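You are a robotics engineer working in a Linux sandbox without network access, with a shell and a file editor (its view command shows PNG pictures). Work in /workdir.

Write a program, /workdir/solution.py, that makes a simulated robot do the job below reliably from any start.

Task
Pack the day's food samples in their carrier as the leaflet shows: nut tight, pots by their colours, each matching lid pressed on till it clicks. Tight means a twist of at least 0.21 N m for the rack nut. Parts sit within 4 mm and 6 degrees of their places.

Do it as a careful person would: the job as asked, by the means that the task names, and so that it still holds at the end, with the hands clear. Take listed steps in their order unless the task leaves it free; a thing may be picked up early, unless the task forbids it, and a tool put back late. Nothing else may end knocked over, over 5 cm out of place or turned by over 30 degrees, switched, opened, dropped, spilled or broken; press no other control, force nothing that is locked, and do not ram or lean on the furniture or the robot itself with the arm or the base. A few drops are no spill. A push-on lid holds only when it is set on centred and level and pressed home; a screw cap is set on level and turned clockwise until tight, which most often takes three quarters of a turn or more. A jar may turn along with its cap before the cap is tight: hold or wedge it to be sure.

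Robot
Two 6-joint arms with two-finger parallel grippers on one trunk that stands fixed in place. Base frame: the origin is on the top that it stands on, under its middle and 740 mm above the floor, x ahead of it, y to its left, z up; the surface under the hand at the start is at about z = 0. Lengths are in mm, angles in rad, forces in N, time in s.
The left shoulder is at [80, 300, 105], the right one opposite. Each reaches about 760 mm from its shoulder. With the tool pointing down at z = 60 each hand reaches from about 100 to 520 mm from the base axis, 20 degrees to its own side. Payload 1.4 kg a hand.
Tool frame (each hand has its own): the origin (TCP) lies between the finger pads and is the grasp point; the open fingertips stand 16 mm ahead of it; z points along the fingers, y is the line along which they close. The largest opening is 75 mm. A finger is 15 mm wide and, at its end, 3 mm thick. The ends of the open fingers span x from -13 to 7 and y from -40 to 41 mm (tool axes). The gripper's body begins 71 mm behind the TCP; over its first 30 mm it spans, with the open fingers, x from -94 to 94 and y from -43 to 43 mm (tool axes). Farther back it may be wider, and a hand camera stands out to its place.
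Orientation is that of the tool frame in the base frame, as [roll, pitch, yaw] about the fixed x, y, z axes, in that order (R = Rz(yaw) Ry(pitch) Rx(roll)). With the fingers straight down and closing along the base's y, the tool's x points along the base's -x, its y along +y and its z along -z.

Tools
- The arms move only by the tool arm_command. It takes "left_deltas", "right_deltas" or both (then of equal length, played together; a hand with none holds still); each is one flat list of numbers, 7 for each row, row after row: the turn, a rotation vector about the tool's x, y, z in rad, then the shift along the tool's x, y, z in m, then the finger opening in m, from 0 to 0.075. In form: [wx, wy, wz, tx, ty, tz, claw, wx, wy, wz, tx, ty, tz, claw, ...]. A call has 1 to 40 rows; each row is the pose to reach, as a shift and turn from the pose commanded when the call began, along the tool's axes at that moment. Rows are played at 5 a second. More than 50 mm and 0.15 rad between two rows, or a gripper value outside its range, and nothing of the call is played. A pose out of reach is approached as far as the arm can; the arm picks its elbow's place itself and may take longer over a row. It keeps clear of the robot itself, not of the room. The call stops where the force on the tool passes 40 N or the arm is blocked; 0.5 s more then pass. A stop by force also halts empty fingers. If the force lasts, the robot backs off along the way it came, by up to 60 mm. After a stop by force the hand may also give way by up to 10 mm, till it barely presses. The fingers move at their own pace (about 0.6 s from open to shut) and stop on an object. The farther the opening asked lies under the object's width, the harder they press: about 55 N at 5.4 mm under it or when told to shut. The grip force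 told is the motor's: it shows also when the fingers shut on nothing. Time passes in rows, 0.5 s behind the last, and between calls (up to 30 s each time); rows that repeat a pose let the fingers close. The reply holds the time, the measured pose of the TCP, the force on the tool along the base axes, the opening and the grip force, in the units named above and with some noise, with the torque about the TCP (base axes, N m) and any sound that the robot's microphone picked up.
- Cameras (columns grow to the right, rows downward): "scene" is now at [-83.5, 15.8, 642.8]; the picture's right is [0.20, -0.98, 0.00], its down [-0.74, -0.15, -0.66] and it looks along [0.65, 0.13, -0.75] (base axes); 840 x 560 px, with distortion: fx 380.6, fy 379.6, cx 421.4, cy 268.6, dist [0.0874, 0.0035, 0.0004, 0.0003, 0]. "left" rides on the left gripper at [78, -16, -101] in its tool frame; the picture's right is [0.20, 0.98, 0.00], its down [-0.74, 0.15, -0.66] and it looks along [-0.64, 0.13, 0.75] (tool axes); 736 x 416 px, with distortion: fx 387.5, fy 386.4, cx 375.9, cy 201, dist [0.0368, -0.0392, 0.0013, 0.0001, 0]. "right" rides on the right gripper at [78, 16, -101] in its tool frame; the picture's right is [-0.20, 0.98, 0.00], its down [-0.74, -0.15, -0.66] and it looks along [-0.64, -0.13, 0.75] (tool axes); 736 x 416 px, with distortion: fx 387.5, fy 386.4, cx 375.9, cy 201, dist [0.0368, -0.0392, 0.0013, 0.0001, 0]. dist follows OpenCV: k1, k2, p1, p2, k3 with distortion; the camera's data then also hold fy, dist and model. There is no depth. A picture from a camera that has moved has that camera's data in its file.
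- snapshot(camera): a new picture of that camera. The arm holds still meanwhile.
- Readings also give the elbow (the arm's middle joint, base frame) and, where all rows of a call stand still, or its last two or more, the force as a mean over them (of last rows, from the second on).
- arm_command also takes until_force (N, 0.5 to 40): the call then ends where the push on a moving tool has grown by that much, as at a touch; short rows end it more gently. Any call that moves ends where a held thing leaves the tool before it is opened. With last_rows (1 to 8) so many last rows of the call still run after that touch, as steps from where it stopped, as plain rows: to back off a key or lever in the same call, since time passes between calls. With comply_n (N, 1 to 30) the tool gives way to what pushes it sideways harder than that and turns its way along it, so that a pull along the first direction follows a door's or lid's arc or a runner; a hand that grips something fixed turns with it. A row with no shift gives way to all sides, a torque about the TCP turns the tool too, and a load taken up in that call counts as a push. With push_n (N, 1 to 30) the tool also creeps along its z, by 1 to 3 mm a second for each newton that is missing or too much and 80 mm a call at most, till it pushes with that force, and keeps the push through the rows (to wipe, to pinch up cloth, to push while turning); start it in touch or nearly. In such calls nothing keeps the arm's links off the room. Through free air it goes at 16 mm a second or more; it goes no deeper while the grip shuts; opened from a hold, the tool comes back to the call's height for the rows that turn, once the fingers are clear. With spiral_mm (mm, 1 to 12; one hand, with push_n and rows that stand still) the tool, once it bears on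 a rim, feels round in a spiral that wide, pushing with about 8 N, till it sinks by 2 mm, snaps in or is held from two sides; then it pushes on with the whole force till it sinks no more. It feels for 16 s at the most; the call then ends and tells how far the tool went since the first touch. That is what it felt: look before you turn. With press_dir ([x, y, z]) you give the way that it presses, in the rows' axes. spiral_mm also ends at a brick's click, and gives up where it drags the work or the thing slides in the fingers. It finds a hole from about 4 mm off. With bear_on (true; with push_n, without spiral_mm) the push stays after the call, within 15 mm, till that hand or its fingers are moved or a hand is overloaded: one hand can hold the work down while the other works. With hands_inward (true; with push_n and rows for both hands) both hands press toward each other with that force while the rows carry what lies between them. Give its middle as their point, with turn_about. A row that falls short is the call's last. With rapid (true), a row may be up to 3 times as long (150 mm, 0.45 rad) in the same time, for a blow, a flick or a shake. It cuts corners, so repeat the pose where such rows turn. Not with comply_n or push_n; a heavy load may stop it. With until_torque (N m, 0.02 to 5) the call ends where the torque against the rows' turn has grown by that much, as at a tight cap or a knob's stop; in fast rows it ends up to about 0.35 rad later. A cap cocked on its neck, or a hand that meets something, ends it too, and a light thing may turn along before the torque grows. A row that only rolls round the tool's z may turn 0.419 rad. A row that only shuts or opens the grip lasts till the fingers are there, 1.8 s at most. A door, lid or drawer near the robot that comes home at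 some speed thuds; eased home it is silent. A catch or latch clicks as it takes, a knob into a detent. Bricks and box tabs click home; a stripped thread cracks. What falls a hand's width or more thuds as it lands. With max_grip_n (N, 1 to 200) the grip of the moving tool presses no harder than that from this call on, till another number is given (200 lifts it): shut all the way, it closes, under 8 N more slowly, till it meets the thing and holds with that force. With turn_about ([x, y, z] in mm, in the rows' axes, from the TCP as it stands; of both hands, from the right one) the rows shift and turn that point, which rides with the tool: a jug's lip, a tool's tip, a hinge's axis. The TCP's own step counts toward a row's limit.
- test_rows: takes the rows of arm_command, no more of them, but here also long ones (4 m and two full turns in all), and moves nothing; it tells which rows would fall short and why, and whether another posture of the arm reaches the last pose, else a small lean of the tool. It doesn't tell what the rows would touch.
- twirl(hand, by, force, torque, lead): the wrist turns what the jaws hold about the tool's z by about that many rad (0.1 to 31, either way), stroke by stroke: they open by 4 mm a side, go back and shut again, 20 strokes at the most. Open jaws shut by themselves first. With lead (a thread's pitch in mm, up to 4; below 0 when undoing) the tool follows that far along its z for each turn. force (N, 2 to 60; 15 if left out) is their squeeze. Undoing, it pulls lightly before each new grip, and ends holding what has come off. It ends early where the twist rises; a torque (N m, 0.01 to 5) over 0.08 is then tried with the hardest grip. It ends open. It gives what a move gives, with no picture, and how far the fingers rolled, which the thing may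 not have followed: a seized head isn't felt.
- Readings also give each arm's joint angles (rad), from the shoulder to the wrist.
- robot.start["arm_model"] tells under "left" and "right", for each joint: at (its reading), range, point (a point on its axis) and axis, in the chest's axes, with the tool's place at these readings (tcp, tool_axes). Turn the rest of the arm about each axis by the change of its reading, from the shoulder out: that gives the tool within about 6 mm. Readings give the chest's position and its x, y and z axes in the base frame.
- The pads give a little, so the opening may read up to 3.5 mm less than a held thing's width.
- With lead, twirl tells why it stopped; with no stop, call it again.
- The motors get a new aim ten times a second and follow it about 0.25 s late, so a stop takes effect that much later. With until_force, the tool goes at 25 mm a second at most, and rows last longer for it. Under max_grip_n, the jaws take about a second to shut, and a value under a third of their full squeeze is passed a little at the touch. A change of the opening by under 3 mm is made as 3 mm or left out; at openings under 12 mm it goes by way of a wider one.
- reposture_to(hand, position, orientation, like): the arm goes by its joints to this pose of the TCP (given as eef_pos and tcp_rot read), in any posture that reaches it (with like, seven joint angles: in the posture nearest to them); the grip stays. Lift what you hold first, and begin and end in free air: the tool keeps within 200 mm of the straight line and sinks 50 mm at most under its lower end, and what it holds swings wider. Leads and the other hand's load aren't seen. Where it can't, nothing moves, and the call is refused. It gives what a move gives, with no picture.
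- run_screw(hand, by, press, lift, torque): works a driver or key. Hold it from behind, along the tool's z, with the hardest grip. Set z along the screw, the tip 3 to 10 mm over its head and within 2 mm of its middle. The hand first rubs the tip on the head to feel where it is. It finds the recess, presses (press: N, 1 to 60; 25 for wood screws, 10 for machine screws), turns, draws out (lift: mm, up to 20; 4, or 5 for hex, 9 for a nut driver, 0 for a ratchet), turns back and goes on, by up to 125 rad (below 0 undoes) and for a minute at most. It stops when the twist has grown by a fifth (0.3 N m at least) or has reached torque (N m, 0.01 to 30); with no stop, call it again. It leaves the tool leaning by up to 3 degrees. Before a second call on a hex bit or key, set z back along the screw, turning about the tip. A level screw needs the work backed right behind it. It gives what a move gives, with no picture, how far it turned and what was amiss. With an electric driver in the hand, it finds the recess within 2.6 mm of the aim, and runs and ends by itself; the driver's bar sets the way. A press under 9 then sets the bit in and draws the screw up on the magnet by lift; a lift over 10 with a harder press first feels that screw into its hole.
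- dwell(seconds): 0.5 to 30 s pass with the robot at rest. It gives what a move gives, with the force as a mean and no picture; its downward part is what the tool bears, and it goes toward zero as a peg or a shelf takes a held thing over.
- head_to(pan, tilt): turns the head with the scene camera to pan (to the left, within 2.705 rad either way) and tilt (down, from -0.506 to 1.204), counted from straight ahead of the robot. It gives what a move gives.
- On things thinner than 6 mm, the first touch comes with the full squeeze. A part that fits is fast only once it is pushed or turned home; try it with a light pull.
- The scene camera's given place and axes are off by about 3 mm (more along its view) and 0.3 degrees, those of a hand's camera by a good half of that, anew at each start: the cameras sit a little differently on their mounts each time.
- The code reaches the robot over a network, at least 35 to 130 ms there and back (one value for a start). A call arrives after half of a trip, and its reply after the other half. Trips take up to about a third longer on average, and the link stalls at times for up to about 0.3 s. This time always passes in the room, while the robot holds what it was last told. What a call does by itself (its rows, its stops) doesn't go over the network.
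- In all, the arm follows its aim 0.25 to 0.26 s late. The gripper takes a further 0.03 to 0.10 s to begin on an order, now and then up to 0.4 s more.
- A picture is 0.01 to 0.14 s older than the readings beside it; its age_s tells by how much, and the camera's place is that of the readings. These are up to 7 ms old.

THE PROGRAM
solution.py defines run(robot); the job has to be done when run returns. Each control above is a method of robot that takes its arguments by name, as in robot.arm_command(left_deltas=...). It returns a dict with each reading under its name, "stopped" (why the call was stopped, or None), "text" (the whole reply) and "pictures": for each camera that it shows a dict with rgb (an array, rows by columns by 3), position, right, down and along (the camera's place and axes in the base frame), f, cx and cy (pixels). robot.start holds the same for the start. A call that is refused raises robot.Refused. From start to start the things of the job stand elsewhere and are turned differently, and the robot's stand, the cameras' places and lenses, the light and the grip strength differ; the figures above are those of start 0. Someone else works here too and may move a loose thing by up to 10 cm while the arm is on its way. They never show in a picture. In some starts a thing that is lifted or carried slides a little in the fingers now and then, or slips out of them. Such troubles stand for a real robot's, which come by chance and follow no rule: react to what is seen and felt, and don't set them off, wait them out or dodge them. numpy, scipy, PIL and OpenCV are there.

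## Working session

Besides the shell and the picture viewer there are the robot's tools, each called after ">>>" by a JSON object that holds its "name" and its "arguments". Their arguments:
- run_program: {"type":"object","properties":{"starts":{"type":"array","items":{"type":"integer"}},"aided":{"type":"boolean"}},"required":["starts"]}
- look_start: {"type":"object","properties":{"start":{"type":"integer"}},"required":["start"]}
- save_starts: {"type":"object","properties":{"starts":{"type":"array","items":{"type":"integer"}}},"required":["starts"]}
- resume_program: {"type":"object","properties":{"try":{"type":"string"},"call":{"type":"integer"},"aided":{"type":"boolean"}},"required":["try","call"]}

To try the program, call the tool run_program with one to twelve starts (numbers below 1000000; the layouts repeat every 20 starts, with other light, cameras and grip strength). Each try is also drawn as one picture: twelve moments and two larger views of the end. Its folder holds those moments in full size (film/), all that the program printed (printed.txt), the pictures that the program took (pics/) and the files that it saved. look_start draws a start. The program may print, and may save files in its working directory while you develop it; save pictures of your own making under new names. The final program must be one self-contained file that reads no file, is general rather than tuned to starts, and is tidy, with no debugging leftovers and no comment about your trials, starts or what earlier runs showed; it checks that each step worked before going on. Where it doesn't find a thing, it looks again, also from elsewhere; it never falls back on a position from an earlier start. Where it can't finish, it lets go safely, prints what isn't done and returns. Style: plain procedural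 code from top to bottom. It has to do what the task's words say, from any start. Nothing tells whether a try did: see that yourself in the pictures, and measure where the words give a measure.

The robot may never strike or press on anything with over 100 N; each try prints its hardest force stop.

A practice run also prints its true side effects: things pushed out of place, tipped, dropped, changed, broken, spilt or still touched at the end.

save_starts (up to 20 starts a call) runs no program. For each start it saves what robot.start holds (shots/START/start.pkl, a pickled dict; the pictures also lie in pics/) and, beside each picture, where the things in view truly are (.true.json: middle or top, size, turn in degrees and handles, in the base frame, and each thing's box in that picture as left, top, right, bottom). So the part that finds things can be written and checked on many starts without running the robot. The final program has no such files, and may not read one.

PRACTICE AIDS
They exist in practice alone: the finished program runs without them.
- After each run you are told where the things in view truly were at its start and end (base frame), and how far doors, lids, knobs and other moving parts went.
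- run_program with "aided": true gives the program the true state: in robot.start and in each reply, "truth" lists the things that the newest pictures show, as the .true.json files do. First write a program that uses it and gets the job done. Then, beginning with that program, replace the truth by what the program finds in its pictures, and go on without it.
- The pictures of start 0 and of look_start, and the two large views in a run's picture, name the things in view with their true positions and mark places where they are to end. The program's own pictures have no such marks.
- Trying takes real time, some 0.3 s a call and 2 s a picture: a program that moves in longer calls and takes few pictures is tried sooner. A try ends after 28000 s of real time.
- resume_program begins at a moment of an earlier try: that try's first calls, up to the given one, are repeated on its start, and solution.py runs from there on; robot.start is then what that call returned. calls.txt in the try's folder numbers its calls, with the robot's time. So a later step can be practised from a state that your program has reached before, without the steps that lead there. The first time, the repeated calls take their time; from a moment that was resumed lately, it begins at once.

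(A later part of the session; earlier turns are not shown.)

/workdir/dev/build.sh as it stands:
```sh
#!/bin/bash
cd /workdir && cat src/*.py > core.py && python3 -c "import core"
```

View /workdir/runs/056_start2002/film.png

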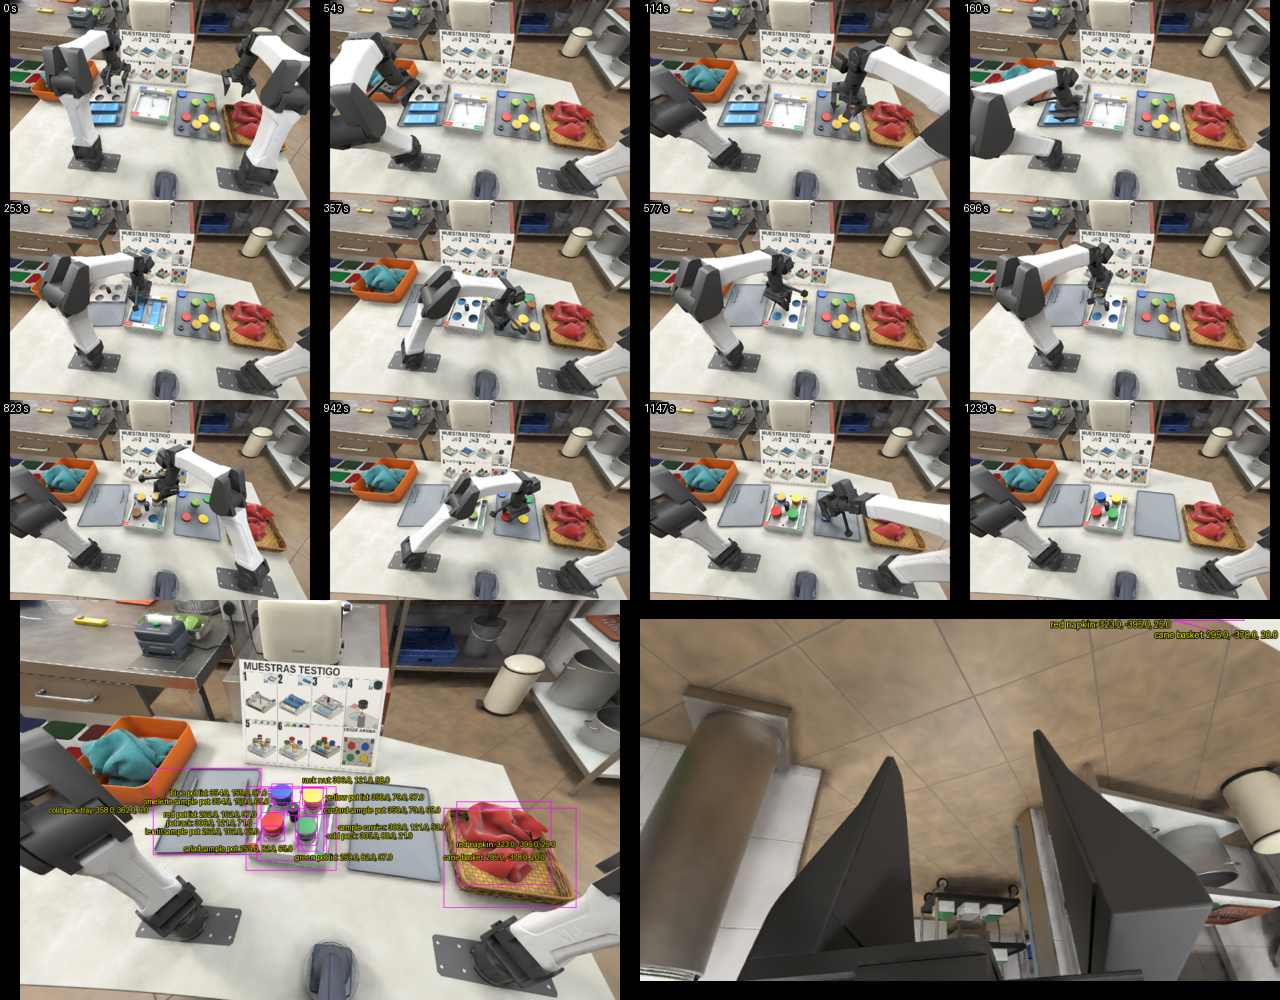

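```bash
cd /workdir; cp core.py solution.py; cp core.py /tmp/clean_v3.py; rm -rf /tmp/src_ctx13; cp -r src /tmp/src_ctx13; md5sum solution.py
```

```text
126b85ba49dfd4a309f5a849d35b9cfb  solution.py
```

>>> {"name": "run_program", "arguments": {"starts": [2011,2012,2013,2014,2015,2016,2017,2018,2019,2020,2021,2022]}}

```text
start 2011: the program ran to its end; ended at 1241 s after 477 calls; force stops 12, the hardest at 44 N; side effects: none; picture: runs/058_start2011/film.png
truly, at the start (base frame, mm): sample carrier middle [299.0, 122.0, 53.0], turned 89.0 degrees; cold pack middle [248.0, 368.0, 15.0], turned -88.0 degrees; cold pack middle [320.0, 370.0, 15.0], turned -88.0 degrees; pot rack middle [430.0, 374.0, 33.0], turned -88.0 degrees; lentil sample pot middle [375.0, -189.0, 37.0], turned -88.0 degrees; omelette sample pot middle [243.0, -114.0, 37.0], turned -88.0 degrees; salad sample pot middle [373.0, -109.0, 37.0], turned -88.0 degrees; custard sample pot middle [246.0, -194.0, 37.0], turned -88.0 degrees; rack nut middle [229.0, -59.0, 11.0], turned 3.0 degrees; red pot lid middle [306.0, -71.0, 10.0], turned -88.0 degrees; blue pot lid middle [441.0, -56.0, 10.0], turned -88.0 degrees; green pot lid middle [445.0, -186.0, 10.0], turned -88.0 degrees; yellow pot lid middle [309.0, -156.0, 10.0], turned -88.0 degrees; cold pack tray middle [360.0, 372.0, 6.0], turned -88.0 degrees; red napkin middle [323.0, -395.0, 25.0], its own corners [[270.0, -303.0, 6.0], [270.0, -448.0, 7.0], [350.0, -487.0, 49.0], [384.0, -307.0, 6.0]], 35% lying open; cane basket middle [295.0, -378.0, 20.0], turned -90.0 degrees
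truly, at the end (base frame, mm): sample carrier middle [254.0, 123.0, 53.0], turned 90.0 degrees; cold pack middle [213.0, 124.0, 21.0], turned -90.0 degrees; pot rack middle [253.0, 123.0, 71.0], turned -90.0 degrees; lentil sample pot middle [213.0, 78.0, 65.0], turned -39.0 degrees; omelette sample pot middle [213.0, 169.0, 65.0], turned -62.0 degrees; salad sample pot middle [293.0, 78.0, 65.0], turned -13.0 degrees; custard sample pot middle [293.0, 169.0, 65.0], turned 16.0 degrees; rack nut middle [254.0, 123.0, 98.0], turned -152.0 degrees; red pot lid middle [306.0, -71.0, 10.0], turned -88.0 degrees; blue pot lid middle [429.0, -57.0, 10.0], turned -85.0 degrees; green pot lid middle [445.0, -186.0, 10.0], turned -88.0 degrees; yellow pot lid middle [293.0, 169.0, 97.0], turned -16.0 degrees; leaflet middle [631.0, 126.0, 133.0], turned -88.0 degrees; sample pot tray middle [348.0, -120.0, 5.0], turned -88.0 degrees; red napkin middle [323.0, -395.0, 25.0], its own corners [[270.0, -303.0, 6.0], [270.0, -448.0, 7.0], [350.0, -487.0, 49.0], [384.0, -307.0, 6.0]], 35% lying open; cane basket middle [295.0, -378.0, 20.0], turned -90.0 degrees
the arm fell short
the arm fell short
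the arm fell short
the blue lid will not go home
stopped in row 20 (left hand): the arm was blocked; the commanded pose is now the measured one
something is in the way
stopped in row 12 (left hand): the force on the tool passed its limit at 41 N (the readings are from after the stop); the commanded pose is now the measured one
stopped in row 10 (left hand): the force on the tool passed its limit at 44 N (the readings are from after the stop); the commanded pose is now the measured one
stopped in row 11 (left hand): the force on the tool passed its limit at 42 N (the readings are from after the stop); the commanded pose is now the measured one
stopped in row 11 (left hand): the force on the tool passed its limit at 42 N (the readings are from after the stop); the commanded pose is now the measured one
stopped in row 11 (left hand): the force on the tool passed its limit at 43 N (the readings are from after the stop); the commanded pose is now the measured one
stopped in row 11 (left hand): the force on the tool passed its limit at 44 N (the readings are from after the stop); the commanded pose is now the measured one
stopped in row 11 (left hand): the force on the tool passed its limit at 41 N (the readings are from after the stop); the commanded pose is now the measured one
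stopped in row 11 (left hand): the force on the tool passed its limit at 43 N (the readings are from after the stop); the commanded pose is now the measured one
stopped in row 11 (left hand): the force on the tool passed its limit at 43 N (the readings are from after the stop); the commanded pose is now the measured one
stopped in row 11 (left hand): the force on the tool passed its limit at 42 N (the readings are from after the stop); the commanded pose is now the measured one
stopped in row 11 (left hand): the force on the tool passed its limit at 42 N (the readings are from after the stop); the commanded pose is now the measured one
stopped in row 11 (left hand): the force on the tool passed its limit at 42 N (the readings are from after the stop); the commanded pose is now the measured one
Not done: the lids, clearing the left hand (the blue lid did not stay)

start 2012: the program ran to its end; ended at 1410 s after 519 calls; force stops 0; side effects: none; picture: runs/058_start2012/film.png
truly, at the start (base frame, mm): sample carrier middle [327.0, 125.0, 53.0], turned -90.0 degrees; cold pack middle [244.0, 369.0, 15.0], turned -91.0 degrees; cold pack middle [316.0, 368.0, 15.0], turned -91.0 degrees; pot rack middle [426.0, 366.0, 33.0], turned -91.0 degrees; lentil sample pot middle [390.0, -200.0, 37.0], turned -90.0 degrees; omelette sample pot middle [260.0, -120.0, 37.0], turned -90.0 degrees; salad sample pot middle [390.0, -120.0, 37.0], turned -90.0 degrees; custard sample pot middle [260.0, -200.0, 37.0], turned -90.0 degrees; rack nut middle [260.0, -55.0, 11.0], turned -90.0 degrees; red pot lid middle [325.0, -80.0, 10.0], turned -90.0 degrees; blue pot lid middle [406.0, -49.0, 10.0], turned 150.0 degrees; green pot lid middle [481.0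, -151.0, 10.0], turned -61.0 degrees; yellow pot lid middle [325.0, -165.0, 10.0], turned -90.0 degrees; cold pack tray middle [356.0, 367.0, 6.0], turned -91.0 degrees; red napkin middle [323.0, -395.0, 25.0], its own corners [[270.0, -303.0, 6.0], [270.0, -448.0, 7.0], [350.0, -487.0, 49.0], [384.0, -307.0, 6.0]], 35% lying open; cane basket middle [295.0, -378.0, 20.0], turned -90.0 degrees
truly, at the end (base frame, mm): sample carrier middle [327.0, 125.0, 53.0], turned -90.0 degrees; cold pack middle [287.0, 125.0, 21.0], turned -90.0 degrees; cold pack middle [366.0, 125.0, 21.0], turned 90.0 degrees; pot rack middle [327.0, 125.0, 71.0], turned -90.0 degrees; lentil sample pot middle [368.0, 170.0, 65.0], turned -118.0 degrees; omelette sample pot middle [366.0, 78.0, 65.0], turned -63.0 degrees; salad sample pot middle [288.0, 171.0, 65.0], turned -61.0 degrees; custard sample pot middle [288.0, 79.0, 65.0], turned -45.0 degrees; rack nut middle [327.0, 125.0, 98.0], turned 160.0 degrees; red pot lid middle [368.0, 170.0, 97.0], turned -50.0 degrees; blue pot lid middle [366.0, 78.0, 97.0], turned -168.0 degrees; green pot lid middle [288.0, 171.0, 97.0], turned -24.0 degrees; yellow pot lid middle [288.0, 79.0, 97.0], turned -44.0 degrees; red napkin middle [323.0, -395.0, 25.0], its own corners [[270.0, -303.0, 6.0], [270.0, -448.0, 7.0], [350.0, -487.0, 49.0], [384.0, -307.0, 6.0]], 35% lying open; cane basket middle [295.0, -378.0, 20.0], turned -90.0 degrees; cold pack tray middle [356.0, 367.0, 6.0], turned -91.0 degrees
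the hand keeps missing its aim
The carrier is packed.

start 2013: the program ran to its end; ended at 1175 s after 439 calls; force stops 0; side effects: none; picture: runs/058_start2013/film.png
truly, at the start (base frame, mm): sample carrier middle [263.0, -19.0, 53.0], turned 98.0 degrees; cold pack middle [153.0, 220.0, 15.0], turned -90.0 degrees; cold pack middle [225.0, 220.0, 15.0], turned -90.0 degrees; pot rack middle [335.0, 220.0, 33.0], turned -90.0 degrees; lentil sample pot middle [290.0, -350.0, 37.0], turned -90.0 degrees; omelette sample pot middle [160.0, -270.0, 37.0], turned -90.0 degrees; salad sample pot middle [290.0, -270.0, 37.0], turned -90.0 degrees; rack nut middle [160.0, -205.0, 11.0], turned -90.0 degrees; red pot lid middle [225.0, -230.0, 10.0], turned -90.0 degrees; blue pot lid middle [370.0, -198.0, 10.0], turned 1.0 degrees; green pot lid middle [360.0, -350.0, 10.0], turned -90.0 degrees; yellow pot lid middle [225.0, -315.0, 10.0], turned -90.0 degrees; sample pot tray middle [265.0, -280.0, 5.0], turned -90.0 degrees; teal t-shirt middle [357.0, 459.0, 48.0], its own corners (two of the hem, then the upper outer ends) [[366.0, 365.0, 8.0], [339.0, 469.0, 6.0], [486.0, 378.0, 16.0], [298.0, 390.0, 5.0]], the middle of its top edge [390.0, 569.0, 9.0], 12% lying open; cold pack tray middle [265.0, 220.0, 6.0], turned -90.0 degrees; laundry basket middle [380.0, 467.0, 43.0], turned -90.0 degrees
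truly, at the end (base frame, mm): sample carrier middle [264.0, -19.0, 53.0], turned 98.0 degrees; cold pack middle [224.0, -25.0, 21.0], turned -82.0 degrees; cold pack middle [304.0, -15.0, 21.0], turned -83.0 degrees; pot rack middle [263.0, -19.0, 71.0], turned -82.0 degrees; lentil sample pot middle [230.0, -70.0, 65.0], turned -24.0 degrees; omelette sample pot middle [217.0, 21.0, 65.0], turned 69.0 degrees; salad sample pot middle [309.0, -60.0, 65.0], turned -90.0 degrees; custard sample pot middle [296.0, 31.0, 65.0], turned 33.0 degrees; rack nut middle [264.0, -19.0, 98.0], turned -168.0 degrees; red pot lid middle [230.0, -70.0, 97.0], turned -31.0 degrees; blue pot lid middle [217.0, 21.0, 97.0], turned 2.0 degrees; green pot lid middle [309.0, -60.0, 97.0], turned -127.0 degrees; yellow pot lid middle [296.0, 31.0, 97.0], turned 83.0 degrees; red napkin middle [223.0, -545.0, 25.0], its own corners [[170.0, -453.0, 6.0], [170.0, -598.0, 7.0], [250.0, -637.0, 49.0], [284.0, -457.0, 6.0]], 35% lying open; cane basket middle [195.0, -528.0, 20.0], turned -90.0 degrees; teal t-shirt middle [357.0, 459.0, 48.0], its own corners (two of the hem, then the upper outer ends) [[366.0, 365.0, 8.0], [339.0, 469.0, 6.0], [486.0, 378.0, 16.0], [298.0, 390.0, 5.0]], the middle of its top edge [390.0, 569.0, 9.0], 12% lying open
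the cold pack 2 has moved
The carrier is packed.

start 2014: the program ran to its end; ended at 1116 s after 427 calls; force stops 0; side effects: none; picture: runs/058_start2014/film.png
truly, at the start (base frame, mm): sample carrier middle [303.0, 17.0, 53.0], turned -97.0 degrees; cold pack middle [203.0, 270.0, 15.0], turned -90.0 degrees; cold pack middle [275.0, 270.0, 15.0], turned -90.0 degrees; pot rack middle [385.0, 270.0, 33.0], turned -90.0 degrees; lentil sample pot middle [334.0, -306.0, 37.0], turned -94.0 degrees; omelette sample pot middle [211.0, -216.0, 37.0], turned -94.0 degrees; salad sample pot middle [341.0, -226.0, 37.0], turned -94.0 degrees; custard sample pot middle [205.0, -295.0, 37.0], turned -94.0 degrees; rack nut middle [216.0, -151.0, 11.0], turned -94.0 degrees; red pot lid middle [279.0, -181.0, 10.0], turned -94.0 degrees; blue pot lid middle [436.0, -169.0, 10.0], turned -34.0 degrees; green pot lid middle [415.0, -267.0, 10.0], turned 177.0 degrees; yellow pot lid middle [272.0, -266.0, 10.0], turned -94.0 degrees; cold pack tray middle [315.0, 270.0, 6.0], turned -90.0 degrees; sample pot tray middle [315.0, -234.0, 5.0], turned -94.0 degrees; teal t-shirt middle [407.0, 509.0, 48.0], its own corners (two of the hem, then the upper outer ends) [[416.0, 415.0, 8.0], [389.0, 519.0, 6.0], [536.0, 428.0, 16.0], [348.0, 440.0, 5.0]], the middle of its top edge [440.0, 619.0, 9.0], 12% lying open
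truly, at the end (base frame, mm): sample carrier middle [303.0, 17.0, 53.0], turned -97.0 degrees; cold pack middle [343.0, 13.0, 21.0], turned -96.0 degrees; cold pack middle [264.0, 20.0, 21.0], turned -96.0 degrees; pot rack middle [303.0, 17.0, 71.0], turned -97.0 degrees; lentil sample pot middle [348.0, 57.0, 65.0], turned -37.0 degrees; omelette sample pot middle [337.0, -35.0, 65.0], turned -119.0 degrees; salad sample pot middle [269.0, 67.0, 65.0], turned -29.0 degrees; custard sample pot middle [258.0, -25.0, 65.0], turned -25.0 degrees; rack nut middle [303.0, 17.0, 98.0], turned -125.0 degrees; red pot lid middle [348.0, 57.0, 97.0], turned -64.0 degrees; blue pot lid middle [337.0, -35.0, 97.0], turned 16.0 degrees; green pot lid middle [269.0, 67.0, 97.0], turned -120.0 degrees; yellow pot lid middle [258.0, -25.0, 97.0], turned -37.0 degrees; red napkin middle [273.0, -495.0, 25.0], its own corners [[220.0, -403.0, 6.0], [220.0, -548.0, 7.0], [300.0, -587.0, 49.0], [334.0, -407.0, 6.0]], 35% lying open; cane basket middle [245.0, -478.0, 20.0], turned -90.0 degrees; teal t-shirt middle [407.0, 509.0, 48.0], its own corners (two of the hem, then the upper outer ends) [[416.0, 415.0, 8.0], [389.0, 519.0, 6.0], [536.0, 428.0, 16.0], [348.0, 440.0, 5.0]], the middle of its top edge [440.0, 619.0, 9.0], 12% lying open
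The carrier is packed.

start 2015: the program ran to its end; ended at 1323 s after 475 calls; force stops 0; side effects: none; picture: runs/058_start2015/film.png
truly, at the start (base frame, mm): sample carrier middle [381.0, 19.0, 53.0], turned -178.0 degrees; cold pack middle [231.0, 268.0, 15.0], turned -88.0 degrees; cold pack middle [303.0, 270.0, 15.0], turned -88.0 degrees; pot rack middle [413.0, 275.0, 33.0], turned -88.0 degrees; lentil sample pot middle [382.0, -288.0, 37.0], turned -85.0 degrees; omelette sample pot middle [245.0, -219.0, 37.0], turned -85.0 degrees; salad sample pot middle [375.0, -208.0, 37.0], turned -85.0 degrees; custard sample pot middle [252.0, -299.0, 37.0], turned -85.0 degrees; rack nut middle [240.0, -154.0, 11.0], turned -85.0 degrees; red pot lid middle [307.0, -174.0, 10.0], turned -85.0 degrees; blue pot lid middle [440.0, -152.0, 10.0], turned -85.0 degrees; green pot lid middle [452.0, -281.0, 10.0], turned -85.0 degrees; yellow pot lid middle [314.0, -258.0, 10.0], turned -85.0 degrees; cold pack tray middle [343.0, 272.0, 6.0], turned -88.0 degrees; sample pot tray middle [351.0, -220.0, 5.0], turned -85.0 degrees; teal t-shirt middle [457.0, 509.0, 48.0], its own corners (two of the hem, then the upper outer ends) [[466.0, 415.0, 8.0], [439.0, 519.0, 6.0], [586.0, 428.0, 16.0], [398.0, 440.0, 5.0]], the middle of its top edge [490.0, 619.0, 9.0], 12% lying open
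truly, at the end (base frame, mm): sample carrier middle [381.0, 19.0, 53.0], turned -178.0 degrees; cold pack middle [381.0, 58.0, 21.0], turned 2.0 degrees; cold pack middle [380.0, -20.0, 21.0], turned 2.0 degrees; pot rack middle [381.0, 19.0, 71.0], turned -179.0 degrees; lentil sample pot middle [428.0, -20.0, 65.0], turned -89.0 degrees; omelette sample pot middle [337.0, -21.0, 65.0], turned -64.0 degrees; salad sample pot middle [427.0, 62.0, 65.0], turned -44.0 degrees; custard sample pot middle [334.0, 57.0, 65.0], turned 9.0 degrees; rack nut middle [381.0, 19.0, 98.0], turned -138.0 degrees; red pot lid middle [428.0, -20.0, 97.0], turned -53.0 degrees; blue pot lid middle [337.0, -21.0, 97.0], turned -64.0 degrees; green pot lid middle [427.0, 62.0, 97.0], turned 23.0 degrees; yellow pot lid middle [334.0, 57.0, 97.0], turned -42.0 degrees; red napkin middle [323.0, -495.0, 25.0], its own corners [[270.0, -403.0, 6.0], [270.0, -548.0, 7.0], [350.0, -587.0, 49.0], [384.0, -407.0, 6.0]], 35% lying open; cane basket middle [295.0, -478.0, 20.0], turned -90.0 degrees; teal t-shirt middle [457.0, 509.0, 48.0], its own corners (two of the hem, then the upper outer ends) [[466.0, 415.0, 8.0], [439.0, 519.0, 6.0], [586.0, 428.0, 16.0], [398.0, 440.0, 5.0]], the middle of its top edge [490.0, 619.0, 9.0], 12% lying open
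The carrier is packed.

start 2016: the program ran to its end; ended at 1152 s after 432 calls; force stops 0; side effects: none; picture: runs/058_start2016/film.png
truly, at the start (base frame, mm): sample carrier middle [233.0, 27.0, 53.0], turned -95.0 degrees; cold pack middle [203.0, 270.0, 15.0], turned -90.0 degrees; cold pack middle [275.0, 270.0, 15.0], turned -90.0 degrees; pot rack middle [385.0, 270.0, 33.0], turned -90.0 degrees; lentil sample pot middle [340.0, -300.0, 37.0], turned -90.0 degrees; omelette sample pot middle [210.0, -220.0, 37.0], turned -90.0 degrees; salad sample pot middle [340.0, -220.0, 37.0], turned -90.0 degrees; custard sample pot middle [210.0, -300.0, 37.0], turned -90.0 degrees; rack nut middle [210.0, -155.0, 11.0], turned -90.0 degrees; red pot lid middle [275.0, -180.0, 10.0], turned -90.0 degrees; blue pot lid middle [432.0, -174.0, 10.0], turned -54.0 degrees; green pot lid middle [410.0, -300.0, 10.0], turned -90.0 degrees; yellow pot lid middle [275.0, -265.0, 10.0], turned -90.0 degrees; cold pack tray middle [315.0, 270.0, 6.0], turned -90.0 degrees; sample pot tray middle [315.0, -230.0, 5.0], turned -90.0 degrees; teal t-shirt middle [407.0, 509.0, 48.0], its own corners (two of the hem, then the upper outer ends) [[416.0, 415.0, 8.0], [389.0, 519.0, 6.0], [536.0, 428.0, 16.0], [348.0, 440.0, 5.0]], the middle of its top edge [440.0, 619.0, 9.0], 12% lying open
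truly, at the end (base frame, mm): sample carrier middle [233.0, 27.0, 53.0], turned -95.0 degrees; cold pack middle [193.0, 30.0, 21.0], turned -95.0 degrees; cold pack middle [272.0, 23.0, 21.0], turned -95.0 degrees; pot rack middle [232.0, 27.0, 71.0], turned -96.0 degrees; lentil sample pot middle [277.0, 68.0, 65.0], turned -44.0 degrees; omelette sample pot middle [267.0, -23.0, 65.0], turned -150.0 degrees; salad sample pot middle [198.0, 76.0, 65.0], turned -20.0 degrees; custard sample pot middle [189.0, -17.0, 65.0], turned -22.0 degrees; rack nut middle [233.0, 27.0, 98.0], turned -118.0 degrees; red pot lid middle [277.0, 68.0, 97.0], turned -28.0 degrees; blue pot lid middle [267.0, -23.0, 97.0], turned 16.0 degrees; green pot lid middle [198.0, 76.0, 97.0], turned 50.0 degrees; yellow pot lid middle [189.0, -17.0, 97.0], turned -28.0 degrees; red napkin middle [273.0, -495.0, 25.0], its own corners [[220.0, -403.0, 6.0], [220.0, -548.0, 7.0], [300.0, -587.0, 49.0], [334.0, -407.0, 6.0]], 35% lying open; cane basket middle [245.0, -478.0, 20.0], turned -90.0 degrees; teal t-shirt middle [407.0, 509.0, 48.0], its own corners (two of the hem, then the upper outer ends) [[416.0, 415.0, 8.0], [389.0, 519.0, 6.0], [536.0, 428.0, 16.0], [348.0, 440.0, 5.0]], the middle of its top edge [440.0, 619.0, 9.0], 12% lying open
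The carrier is packed.

start 2017: the program ran to its end; ended at 1073 s after 416 calls; force stops 0; side effects: none; picture: runs/058_start2017/film.png
truly, at the start (base frame, mm): sample carrier middle [263.0, 18.0, 53.0], turned -91.0 degrees; cold pack middle [184.0, 268.0, 15.0], turned -94.0 degrees; cold pack middle [256.0, 263.0, 15.0], turned -94.0 degrees; pot rack middle [366.0, 255.0, 33.0], turned -94.0 degrees; lentil sample pot middle [334.0, -299.0, 37.0], turned -89.0 degrees; omelette sample pot middle [202.0, -222.0, 37.0], turned -89.0 degrees; salad sample pot middle [332.0, -219.0, 37.0], turned -89.0 degrees; custard sample pot middle [204.0, -302.0, 37.0], turned -89.0 degrees; rack nut middle [201.0, -157.0, 11.0], turned -89.0 degrees; red pot lid middle [266.0, -180.0, 10.0], turned -89.0 degrees; blue pot lid middle [401.0, -167.0, 10.0], turned -89.0 degrees; green pot lid middle [423.0, -243.0, 10.0], turned -73.0 degrees; yellow pot lid middle [268.0, -265.0, 10.0], turned -89.0 degrees; cold pack tray middle [296.0, 260.0, 6.0], turned -94.0 degrees; sample pot tray middle [307.0, -229.0, 5.0], turned -89.0 degrees; teal t-shirt middle [407.0, 509.0, 48.0], its own corners (two of the hem, then the upper outer ends) [[416.0, 415.0, 8.0], [389.0, 519.0, 6.0], [536.0, 428.0, 16.0], [348.0, 440.0, 5.0]], the middle of its top edge [440.0, 619.0, 9.0], 12% lying open
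truly, at the end (base frame, mm): sample carrier middle [263.0, 18.0, 53.0], turned -91.0 degrees; cold pack middle [224.0, 18.0, 21.0], turned -91.0 degrees; cold pack middle [304.0, 16.0, 21.0], turned -91.0 degrees; pot rack middle [263.0, 18.0, 71.0], turned -91.0 degrees; lentil sample pot middle [303.0, 63.0, 65.0], turned -25.0 degrees; omelette sample pot middle [303.0, -30.0, 65.0], turned -173.0 degrees; salad sample pot middle [224.0, 64.0, 65.0], turned -20.0 degrees; custard sample pot middle [224.0, -28.0, 65.0], turned -13.0 degrees; rack nut middle [263.0, 18.0, 98.0], turned -130.0 degrees; red pot lid middle [303.0, 63.0, 97.0], turned -39.0 degrees; blue pot lid middle [303.0, -30.0, 97.0], turned -156.0 degrees; green pot lid middle [224.0, 64.0, 97.0], turned 5.0 degrees; yellow pot lid middle [224.0, -28.0, 97.0], turned -39.0 degrees; red napkin middle [273.0, -495.0, 25.0], its own corners [[220.0, -403.0, 6.0], [220.0, -548.0, 7.0], [300.0, -587.0, 49.0], [334.0, -407.0, 6.0]], 35% lying open; cane basket middle [245.0, -478.0, 20.0], turned -90.0 degrees; teal t-shirt middle [407.0, 509.0, 48.0], its own corners (two of the hem, then the upper outer ends) [[416.0, 415.0, 8.0], [389.0, 519.0, 6.0], [536.0, 428.0, 16.0], [348.0, 440.0, 5.0]], the middle of its top edge [440.0, 619.0, 9.0], 12% lying open
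The carrier is packed.

start 2018: the program ran to its end; ended at 1152 s after 426 calls; force stops 0; side effects: none; picture: runs/058_start2018/film.png
truly, at the start (base frame, mm): sample carrier middle [269.0, 25.0, 53.0], turned -83.0 degrees; cold pack middle [203.0, 270.0, 15.0], turned -90.0 degrees; cold pack middle [275.0, 270.0, 15.0], turned -90.0 degrees; pot rack middle [385.0, 270.0, 33.0], turned -90.0 degrees; lentil sample pot middle [340.0, -300.0, 37.0], turned -90.0 degrees; omelette sample pot middle [210.0, -220.0, 37.0], turned -90.0 degrees; salad sample pot middle [340.0, -220.0, 37.0], turned -90.0 degrees; custard sample pot middle [210.0, -300.0, 37.0], turned -90.0 degrees; rack nut middle [198.0, -143.0, 11.0], turned -162.0 degrees; red pot lid middle [275.0, -180.0, 10.0], turned -90.0 degrees; blue pot lid middle [410.0, -170.0, 10.0], turned -90.0 degrees; green pot lid middle [424.0, -293.0, 10.0], turned 135.0 degrees; yellow pot lid middle [275.0, -265.0, 10.0], turned -90.0 degrees; cold pack tray middle [315.0, 270.0, 6.0], turned -90.0 degrees; sample pot tray middle [315.0, -230.0, 5.0], turned -90.0 degrees; teal t-shirt middle [407.0, 509.0, 48.0], its own corners (two of the hem, then the upper outer ends) [[416.0, 415.0, 8.0], [389.0, 519.0, 6.0], [536.0, 428.0, 16.0], [348.0, 440.0, 5.0]], the middle of its top edge [440.0, 619.0, 9.0], 12% lying open
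truly, at the end (base frame, mm): sample carrier middle [269.0, 25.0, 53.0], turned -83.0 degrees; cold pack middle [229.0, 19.0, 21.0], turned -82.0 degrees; cold pack middle [309.0, 31.0, 21.0], turned -82.0 degrees; pot rack middle [269.0, 25.0, 71.0], turned -82.0 degrees; lentil sample pot middle [302.0, 75.0, 65.0], turned -28.0 degrees; omelette sample pot middle [315.0, -16.0, 65.0], turned -110.0 degrees; salad sample pot middle [224.0, 64.0, 65.0], turned -17.0 degrees; custard sample pot middle [236.0, -26.0, 65.0], turned -22.0 degrees; rack nut middle [269.0, 25.0, 98.0], turned 98.0 degrees; red pot lid middle [302.0, 75.0, 97.0], turned -52.0 degrees; blue pot lid middle [315.0, -16.0, 97.0], turned -122.0 degrees; green pot lid middle [224.0, 64.0, 97.0], turned -148.0 degrees; yellow pot lid middle [236.0, -26.0, 97.0], turned -63.0 degrees; red napkin middle [273.0, -495.0, 25.0], its own corners [[220.0, -403.0, 6.0], [220.0, -548.0, 7.0], [300.0, -587.0, 49.0], [334.0, -407.0, 6.0]], 35% lying open; cane basket middle [245.0, -478.0, 20.0], turned -90.0 degrees; teal t-shirt middle [407.0, 509.0, 48.0], its own corners (two of the hem, then the upper outer ends) [[416.0, 415.0, 8.0], [389.0, 519.0, 6.0], [536.0, 428.0, 16.0], [348.0, 440.0, 5.0]], the middle of its top edge [440.0, 619.0, 9.0], 12% lying open
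The carrier is packed.

start 2019: the program ran to its end; ended at 1212 s after 468 calls; force stops 0; side effects: none; picture: runs/058_start2019/film.png
truly, at the start (base frame, mm): sample carrier middle [255.0, -27.0, 53.0], turned -160.0 degrees; cold pack middle [153.0, 244.0, 15.0], turned -90.0 degrees; cold pack middle [225.0, 220.0, 15.0], turned -90.0 degrees; pot rack middle [335.0, 220.0, 33.0], turned -90.0 degrees; lentil sample pot middle [290.0, -350.0, 37.0], turned -90.0 degrees; omelette sample pot middle [160.0, -270.0, 37.0], turned -90.0 degrees; salad sample pot middle [290.0, -270.0, 37.0], turned -90.0 degrees; rack nut middle [160.0, -205.0, 11.0], turned -90.0 degrees; red pot lid middle [225.0, -230.0, 10.0], turned -90.0 degrees; blue pot lid middle [360.0, -220.0, 10.0], turned -90.0 degrees; green pot lid middle [360.0, -350.0, 10.0], turned -90.0 degrees; yellow pot lid middle [225.0, -315.0, 10.0], turned -90.0 degrees; sample pot tray middle [265.0, -280.0, 5.0], turned -90.0 degrees; teal t-shirt middle [357.0, 459.0, 48.0], its own corners (two of the hem, then the upper outer ends) [[366.0, 365.0, 8.0], [339.0, 469.0, 6.0], [486.0, 378.0, 16.0], [298.0, 390.0, 5.0]], the middle of its top edge [390.0, 569.0, 9.0], 12% lying open; cold pack tray middle [265.0, 220.0, 6.0], turned -90.0 degrees; laundry basket middle [380.0, 467.0, 43.0], turned -90.0 degrees
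truly, at the end (base frame, mm): sample carrier middle [255.0, -27.0, 53.0], turned -160.0 degrees; cold pack middle [240.0, 10.0, 21.0], turned 20.0 degrees; cold pack middle [271.0, -64.0, 21.0], turned -160.0 degrees; pot rack middle [254.0, -27.0, 71.0], turned -160.0 degrees; lentil sample pot middle [311.0, -49.0, 65.0], turned -48.0 degrees; omelette sample pot middle [225.0, -80.0, 65.0], turned -136.0 degrees; salad sample pot middle [283.0, 24.0, 65.0], turned -37.0 degrees; custard sample pot middle [198.0, -6.0, 65.0], turned -51.0 degrees; rack nut middle [255.0, -27.0, 98.0], turned -150.0 degrees; red pot lid middle [311.0, -49.0, 97.0], turned -53.0 degrees; blue pot lid middle [225.0, -80.0, 97.0], turned -98.0 degrees; green pot lid middle [283.0, 24.0, 97.0], turned 39.0 degrees; yellow pot lid middle [198.0, -6.0, 97.0], turned 11.0 degrees; red napkin middle [223.0, -545.0, 25.0], its own corners [[170.0, -453.0, 6.0], [170.0, -598.0, 7.0], [250.0, -637.0, 49.0], [284.0, -457.0, 6.0]], 35% lying open; cane basket middle [195.0, -528.0, 20.0], turned -90.0 degrees; teal t-shirt middle [357.0, 459.0, 48.0], its own corners (two of the hem, then the upper outer ends) [[366.0, 365.0, 8.0], [339.0, 469.0, 6.0], [486.0, 378.0, 16.0], [298.0, 390.0, 5.0]], the middle of its top edge [390.0, 569.0, 9.0], 12% lying open
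The carrier is packed.

start 2020: the program ran to its end; ended at 1285 s after 477 calls; force stops 0; side effects: none; picture: runs/058_start2020/film.png
truly, at the start (base frame, mm): sample carrier middle [282.0, 60.0, 53.0], turned -82.0 degrees; cold pack middle [253.0, 309.0, 15.0], turned -92.0 degrees; cold pack middle [325.0, 306.0, 15.0], turned -92.0 degrees; pot rack middle [441.0, 311.0, 33.0], turned 85.0 degrees; lentil sample pot middle [381.0, -260.0, 37.0], turned -92.0 degrees; omelette sample pot middle [254.0, -176.0, 37.0], turned -92.0 degrees; salad sample pot middle [384.0, -180.0, 37.0], turned -92.0 degrees; custard sample pot middle [251.0, -256.0, 37.0], turned -92.0 degrees; rack nut middle [237.0, -108.0, 11.0], turned -100.0 degrees; red pot lid middle [320.0, -138.0, 10.0], turned -92.0 degrees; blue pot lid middle [455.0, -133.0, 10.0], turned -92.0 degrees; green pot lid middle [451.0, -263.0, 10.0], turned -92.0 degrees; yellow pot lid middle [317.0, -223.0, 10.0], turned -92.0 degrees; cold pack tray middle [365.0, 305.0, 6.0], turned -92.0 degrees; sample pot tray middle [358.0, -189.0, 5.0], turned -92.0 degrees; red napkin middle [323.0, -445.0, 25.0], its own corners [[270.0, -353.0, 6.0], [270.0, -498.0, 7.0], [350.0, -537.0, 49.0], [384.0, -357.0, 6.0]], 35% lying open
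truly, at the end (base frame, mm): sample carrier middle [282.0, 61.0, 53.0], turned -82.0 degrees; cold pack middle [322.0, 65.0, 21.0], turned -82.0 degrees; cold pack middle [243.0, 54.0, 21.0], turned -82.0 degrees; pot rack middle [282.0, 60.0, 71.0], turned 98.0 degrees; lentil sample pot middle [315.0, 112.0, 65.0], turned -45.0 degrees; omelette sample pot middle [329.0, 21.0, 65.0], turned -109.0 degrees; salad sample pot middle [235.0, 101.0, 65.0], turned -3.0 degrees; custard sample pot middle [249.0, 9.0, 65.0], turned -45.0 degrees; rack nut middle [282.0, 61.0, 98.0], turned -150.0 degrees; red pot lid middle [315.0, 112.0, 97.0], turned -68.0 degrees; blue pot lid middle [329.0, 21.0, 97.0], turned -52.0 degrees; green pot lid middle [235.0, 101.0, 97.0], turned 43.0 degrees; yellow pot lid middle [249.0, 9.0, 97.0], turned -53.0 degrees; red napkin middle [323.0, -445.0, 25.0], its own corners [[270.0, -353.0, 6.0], [270.0, -498.0, 7.0], [350.0, -537.0, 49.0], [384.0, -357.0, 6.0]], 35% lying open; cane basket middle [295.0, -428.0, 20.0], turned -90.0 degrees; teal t-shirt middle [457.0, 559.0, 48.0], its own corners (two of the hem, then the upper outer ends) [[466.0, 465.0, 8.0], [439.0, 569.0, 6.0], [586.0, 478.0, 16.0], [398.0, 490.0, 5.0]], the middle of its top edge [490.0, 669.0, 9.0], 12% lying open
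the cold pack 2 has moved
The carrier is packed.

start 2021: the program ran to its end; ended at 1138 s after 434 calls; force stops 0; side effects: none; picture: runs/058_start2021/film.png
truly, at the start (base frame, mm): sample carrier middle [279.0, 32.0, 53.0], turned -84.0 degrees; cold pack middle [171.0, 272.0, 15.0], turned -90.0 degrees; cold pack middle [243.0, 272.0, 15.0], turned -90.0 degrees; pot rack middle [353.0, 271.0, 33.0], turned -90.0 degrees; lentil sample pot middle [333.0, -289.0, 37.0], turned -88.0 degrees; omelette sample pot middle [200.0, -215.0, 37.0], turned -88.0 degrees; salad sample pot middle [330.0, -209.0, 37.0], turned -88.0 degrees; custard sample pot middle [203.0, -295.0, 37.0], turned -88.0 degrees; rack nut middle [212.0, -159.0, 11.0], turned 38.0 degrees; red pot lid middle [291.0, -143.0, 10.0], turned 170.0 degrees; blue pot lid middle [397.0, -156.0, 10.0], turned -88.0 degrees; green pot lid middle [420.0, -254.0, 10.0], turned 82.0 degrees; yellow pot lid middle [267.0, -257.0, 10.0], turned -88.0 degrees; cold pack tray middle [283.0, 271.0, 6.0], turned -90.0 degrees; sample pot tray middle [305.0, -220.0, 5.0], turned -88.0 degrees; teal t-shirt middle [407.0, 509.0, 48.0], its own corners (two of the hem, then the upper outer ends) [[416.0, 415.0, 8.0], [389.0, 519.0, 6.0], [536.0, 428.0, 16.0], [348.0, 440.0, 5.0]], the middle of its top edge [440.0, 619.0, 9.0], 12% lying open
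truly, at the end (base frame, mm): sample carrier middle [279.0, 32.0, 53.0], turned -84.0 degrees; cold pack middle [238.0, 28.0, 21.0], turned -84.0 degrees; cold pack middle [319.0, 36.0, 21.0], turned -84.0 degrees; pot rack middle [278.0, 31.0, 71.0], turned -84.0 degrees; lentil sample pot middle [313.0, 81.0, 65.0], turned -24.0 degrees; omelette sample pot middle [322.0, -11.0, 65.0], turned -163.0 degrees; salad sample pot middle [234.0, 73.0, 65.0], turned -13.0 degrees; custard sample pot middle [245.0, -18.0, 65.0], turned 28.0 degrees; rack nut middle [279.0, 32.0, 98.0], turned 4.0 degrees; red pot lid middle [313.0, 81.0, 97.0], turned 139.0 degrees; blue pot lid middle [322.0, -11.0, 97.0], turned -128.0 degrees; green pot lid middle [234.0, 73.0, 97.0], turned 145.0 degrees; yellow pot lid middle [245.0, -18.0, 97.0], turned -36.0 degrees; red napkin middle [273.0, -495.0, 25.0], its own corners [[220.0, -403.0, 6.0], [220.0, -548.0, 7.0], [300.0, -587.0, 49.0], [334.0, -407.0, 6.0]], 35% lying open; cane basket middle [245.0, -478.0, 20.0], turned -90.0 degrees; teal t-shirt middle [407.0, 509.0, 48.0], its own corners (two of the hem, then the upper outer ends) [[416.0, 415.0, 8.0], [389.0, 519.0, 6.0], [536.0, 428.0, 16.0], [348.0, 440.0, 5.0]], the middle of its top edge [440.0, 619.0, 9.0], 12% lying open
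The carrier is packed.

start 2022: the program ran to its end; ended at 1500 s after 570 calls; force stops 0; side effects: none; picture: runs/058_start2022/film.png
truly, at the start (base frame, mm): sample carrier middle [363.0, 102.0, 53.0], turned -3.0 degrees; cold pack middle [246.0, 349.0, 15.0], turned -83.0 degrees; cold pack middle [318.0, 357.0, 15.0], turned -83.0 degrees; pot rack middle [427.0, 370.0, 33.0], turned -83.0 degrees; lentil sample pot middle [375.0, -205.0, 37.0], turned -91.0 degrees; omelette sample pot middle [246.0, -122.0, 37.0], turned -91.0 degrees; salad sample pot middle [376.0, -125.0, 37.0], turned -91.0 degrees; custard sample pot middle [245.0, -201.0, 37.0], turned -91.0 degrees; rack nut middle [248.0, -57.0, 11.0], turned -91.0 degrees; red pot lid middle [312.0, -83.0, 10.0], turned -91.0 degrees; blue pot lid middle [470.0, -59.0, 10.0], turned -128.0 degrees; green pot lid middle [444.0, -206.0, 10.0], turned -91.0 degrees; yellow pot lid middle [310.0, -168.0, 10.0], turned -91.0 degrees; cold pack tray middle [358.0, 362.0, 6.0], turned -83.0 degrees; red napkin middle [323.0, -395.0, 25.0], its own corners [[270.0, -303.0, 6.0], [270.0, -448.0, 7.0], [350.0, -487.0, 49.0], [384.0, -307.0, 6.0]], 35% lying open; cane basket middle [295.0, -378.0, 20.0], turned -90.0 degrees
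truly, at the end (base frame, mm): sample carrier middle [363.0, 102.0, 53.0], turned -3.0 degrees; cold pack middle [361.0, 62.0, 21.0], turned -4.0 degrees; pot rack middle [363.0, 102.0, 71.0], turned 177.0 degrees; lentil sample pot middle [319.0, 144.0, 65.0], turned -96.0 degrees; omelette sample pot middle [410.0, 139.0, 65.0], turned -73.0 degrees; salad sample pot middle [315.0, 64.0, 65.0], turned -59.0 degrees; custard sample pot middle [407.0, 58.0, 65.0], turned -120.0 degrees; rack nut middle [363.0, 102.0, 98.0], turned -66.0 degrees; red pot lid middle [319.0, 144.0, 97.0], turned -17.0 degrees; blue pot lid middle [410.0, 139.0, 97.0], turned -173.0 degrees; green pot lid middle [315.0, 64.0, 97.0], turned 45.0 degrees; yellow pot lid middle [407.0, 58.0, 97.0], turned -72.0 degrees; red napkin middle [323.0, -395.0, 25.0], its own corners [[270.0, -303.0, 6.0], [270.0, -448.0, 7.0], [350.0, -487.0, 49.0], [384.0, -307.0, 6.0]], 35% lying open; cane basket middle [295.0, -378.0, 20.0], turned -90.0 degrees; cold pack tray middle [358.0, 362.0, 6.0], turned -83.0 degrees; teal t-shirt middle [457.0, 609.0, 48.0], its own corners (two of the hem, then the upper outer ends) [[466.0, 515.0, 8.0], [439.0, 619.0, 6.0], [586.0, 528.0, 16.0], [398.0, 540.0, 5.0]], the middle of its top edge [490.0, 719.0, 9.0], 12% lying open
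the red lid has moved
the red pot will not go home
The carrier is packed.
```

```bash
cd /workdir; sed -n 1540,1660p core.py; tail -n 90 runs/058_start2011/calls.txt | paste - - - ; cat dev/x0.py dev/mk.sh
```

```text
            return
    lose(thing, f'the {thing.name} did not stay')


# --------------------------------------------------------------------------------------- handling

def pick_up(plan):
    """Grip a thing as planned."""
    arm, thing, hold = plan.arm, plan.thing, HOLDS[plan.thing.kind]
    clear = hold.top - hold.tips + 8

    def aim():
        return tool_for(thing, where(thing), plan.grasp, plan.pick)

    def check():
        moved = keep_track(arm.camera, thing)
        if moved:
            raise Setback(f'the {moved[0].name} has moved')

    park(other_arm(arm))
    arm.opening = plan.opening
    travel(arm, raised(aim(), clear + RUN_UP))
    check()
    rehearse(arm, aim, clear, clear, 4, check)
    rehearse(arm, aim, clear, 0, 2, check)
    set_fingers(arm, 0, hold.squeeze)
    if not -5 < arm.width - hold.width < .8:
        loosen(thing, spread(5, 3))
        raise Setback(f'the fingers did not close on the {thing.name} alone')
    plan.origin = seat_on(None, where(thing))
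    world.vacated.append(Record(kind=thing.kind, seat=plan.origin))
    attach(thing, arm)
    loosen(thing, spread(1.5, 1))
    arm.held, arm.plan, thing.not_at = thing, plan, []


def check_hold(arm):
    """Feel whether the fingers still hold their thing."""
    thing = arm.held
    if arm.width < HOLDS[thing.kind].width / 3:
        arm.held = None
        lose(thing, f'the {thing.name} slipped out')


def watch_carrier(camera):
    """Take a picture; it is a setback if the carrier is no longer where it was."""
    needed = None if camera is world.scene else world.carrier
    if any(thing is world.carrier for thing in keep_track(camera, needed)):
        raise Setback('the carrier has moved')


def carry_over(arm, seat, planned):
    """Bring the held thing over a seat, and rehearse the way down; returns the tool's pose at the seat."""
    thing, entry = arm.held, HOLDS[arm.held.kind].entry

    def aim():
        return tool_for(thing, place_of(seat), inv(thing.T), planned)

    def check():
        check_hold(arm)
        loosen(thing, spread(.3, .2))
        if seat.parent is None:
            look(arm.camera)
            return
        watch_carrier(arm.camera)
        if tilt_of(arm.plan.grasp @ thing.T) > 9 * DEG:
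            raise Setback(f'the {thing.name} has swung in the fingers')

    travel(arm, raised(aim(), entry + 5 + RUN_UP))
    if thing is world.rack:  # it may hide the carrier from the hand's camera
        watch_carrier(world.scene)
    check()
    rehearse(arm, aim, entry + 12, entry + 12, 6, check)
    rehearse(arm, aim, entry + 5, entry + 5, 1.2, check)
    return aim()


def slant_in(arm, seat, planned):
    """Slip a pack between the carrier's high walls: the near end first, up to its wall to make room for the far end."""
    pack, place = arm.held, place_of(seat)
    far = np.sign(place[:3, 0] @ (place - arm.foot)[:3, 3])

    def slanted(x, z, degrees):
        end = seat.T @ pose((far * (x - PACK_END), 0, z), (0, -far * degrees * DEG, 0))
        return seat_on(seat.parent, end @ pose((far * PACK_END, 0, 0)))

    come_down(arm, carry_over(arm, slanted(4, 0, 7), planned), HOLDS['pack'].entry + 5, 30)
    stages = [(0, 29.5, 7), (-4, 29, 7), *((-4, 25.5 + slant / 2, slant) for slant in range(7, -1, -1)), (-1, 23, 0)]
    poses = [tool_for(pack, place_of(slanted(*stage)), inv(pack.T), planned) for stage in stages]
    drive(arm, joint_path(arm, np.array(poses)))
    return stages[-1][1]


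def lower_in(arm, T, asked):
    """Lower the tool on to T for as long as it gets to the heights asked of it; returns the height that is left."""
    left, lag = where(arm)[2, 3] - T[2, 3], free_lag(arm, T)
    while 1.5 < left < asked + lag:
        asked = max(left - lag - 8, 1.4 - lag)
        drive(arm, joint_path(arm, raised(T, np.linspace(left, asked, int((left - asked) / 5) + 3)[1:])))
        left = where(arm)[2, 3] - T[2, 3]
    return left


def jiggle(arm, T, radius):
    """Circle and twist a little while bearing lightly on what is in the way, so that the held thing drops in.

    The touch pushes the soft arm aside, so the circle's middle is set off the other way.
    """
    now = where(arm)[:3, 3]
    middle = np.r_[T[:2, 3] - np.clip(now[:2] - T[:2, 3], -5, 5), now[2] - free_lag(arm, T) - 1]
    angles = np.linspace(0, 2 * np.pi, 13)
    sizes = np.minimum(np.minimum(angles, angles[::-1]), 1)
    twists = np.sin(2 * angles) * (.7 * DEG * radius if arm.held.kind in SYMMETRY else 0)
    poses = pose(turn=np.outer(twists, UP)) @ pose_of((0, 0, 0), T[:3, :3])
    poses[:, :3, 3] = middle + radius * sizes[:, None] * spoke(angles)
    drive(arm, joint_path(arm, poses))


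def set_down(arm, seat, planned):
    """Set the held thing on a seat; tells whether it went all the way."""
    thing, entry = arm.held, HOLDS[arm.held.kind].entry
388 1050.1 s arm_command	389 1052.4 s arm_command	390 1053.2 s reposture_to
391 1053.3 s snapshot	392 1057.3 s arm_command	393 1057.4 s snapshot
394 1061.2 s arm_command	395 1061.3 s snapshot	396 1065.9 s arm_command
397 1067.3 s arm_command	398 1068.3 s arm_command	399 1069.7 s arm_command
400 1071.7 s arm_command	401 1076.5 s arm_command	402 1079.0 s arm_command
403 1084.4 s arm_command	404 1085.2 s reposture_to	405 1085.3 s snapshot
406 1091.6 s arm_command	407 1093.8 s arm_command	408 1096.9 s arm_command
409 1097.0 s snapshot	410 1101.5 s arm_command	411 1103.5 s arm_command
412 1106.7 s arm_command	413 1107.5 s reposture_to	414 1107.6 s snapshot
415 1111.8 s arm_command	416 1113.8 s arm_command	417 1116.9 s arm_command
418 1117.7 s reposture_to	419 1117.8 s snapshot	420 1122.1 s arm_command
421 1124.1 s arm_command	422 1127.2 s arm_command	423 1128.0 s reposture_to
424 1128.1 s snapshot	425 1132.6 s arm_command	426 1134.6 s arm_command
427 1137.7 s arm_command	428 1138.5 s reposture_to	429 1138.6 s snapshot
430 1143.0 s arm_command	431 1145.0 s arm_command	432 1148.1 s arm_command
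433 1149.0 s reposture_to	434 1149.1 s snapshot	435 1153.4 s arm_command
436 1155.7 s arm_command	437 1158.8 s arm_command	438 1159.6 s reposture_to
439 1159.7 s snapshot	440 1163.7 s arm_command	441 1165.7 s arm_command
442 1169.0 s arm_command	443 1169.8 s reposture_to	444 1169.9 s snapshot
445 1174.2 s arm_command	446 1176.2 s arm_command	447 1179.4 s arm_command
448 1180.2 s reposture_to	449 1180.3 s snapshot	450 1184.6 s arm_command
451 1186.6 s arm_command	452 1189.7 s arm_command	453 1190.5 s reposture_to
454 1190.6 s snapshot	455 1195.0 s arm_command	456 1197.0 s arm_command
457 1200.2 s arm_command	458 1201.0 s reposture_to	459 1201.1 s snapshot
460 1205.3 s arm_command	461 1207.4 s arm_command	462 1210.6 s arm_command
463 1211.4 s reposture_to	464 1211.5 s snapshot	465 1215.7 s arm_command
466 1218.1 s arm_command	467 1218.9 s arm_command	468 1221.4 s arm_command
469 1223.4 s arm_command	470 1223.5 s snapshot	471 1228.4 s arm_command
472 1229.2 s reposture_to	473 1229.3 s snapshot	474 1233.4 s arm_command
475 1233.5 s snapshot	476 1240.7 s arm_command	477 1240.8 s snapshot

#!/bin/bash
cd /workdir && dev/build.sh && cat core.py dev/wrap.py dev/common.py $1 > solution.py && python3 -c "import solution"
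```

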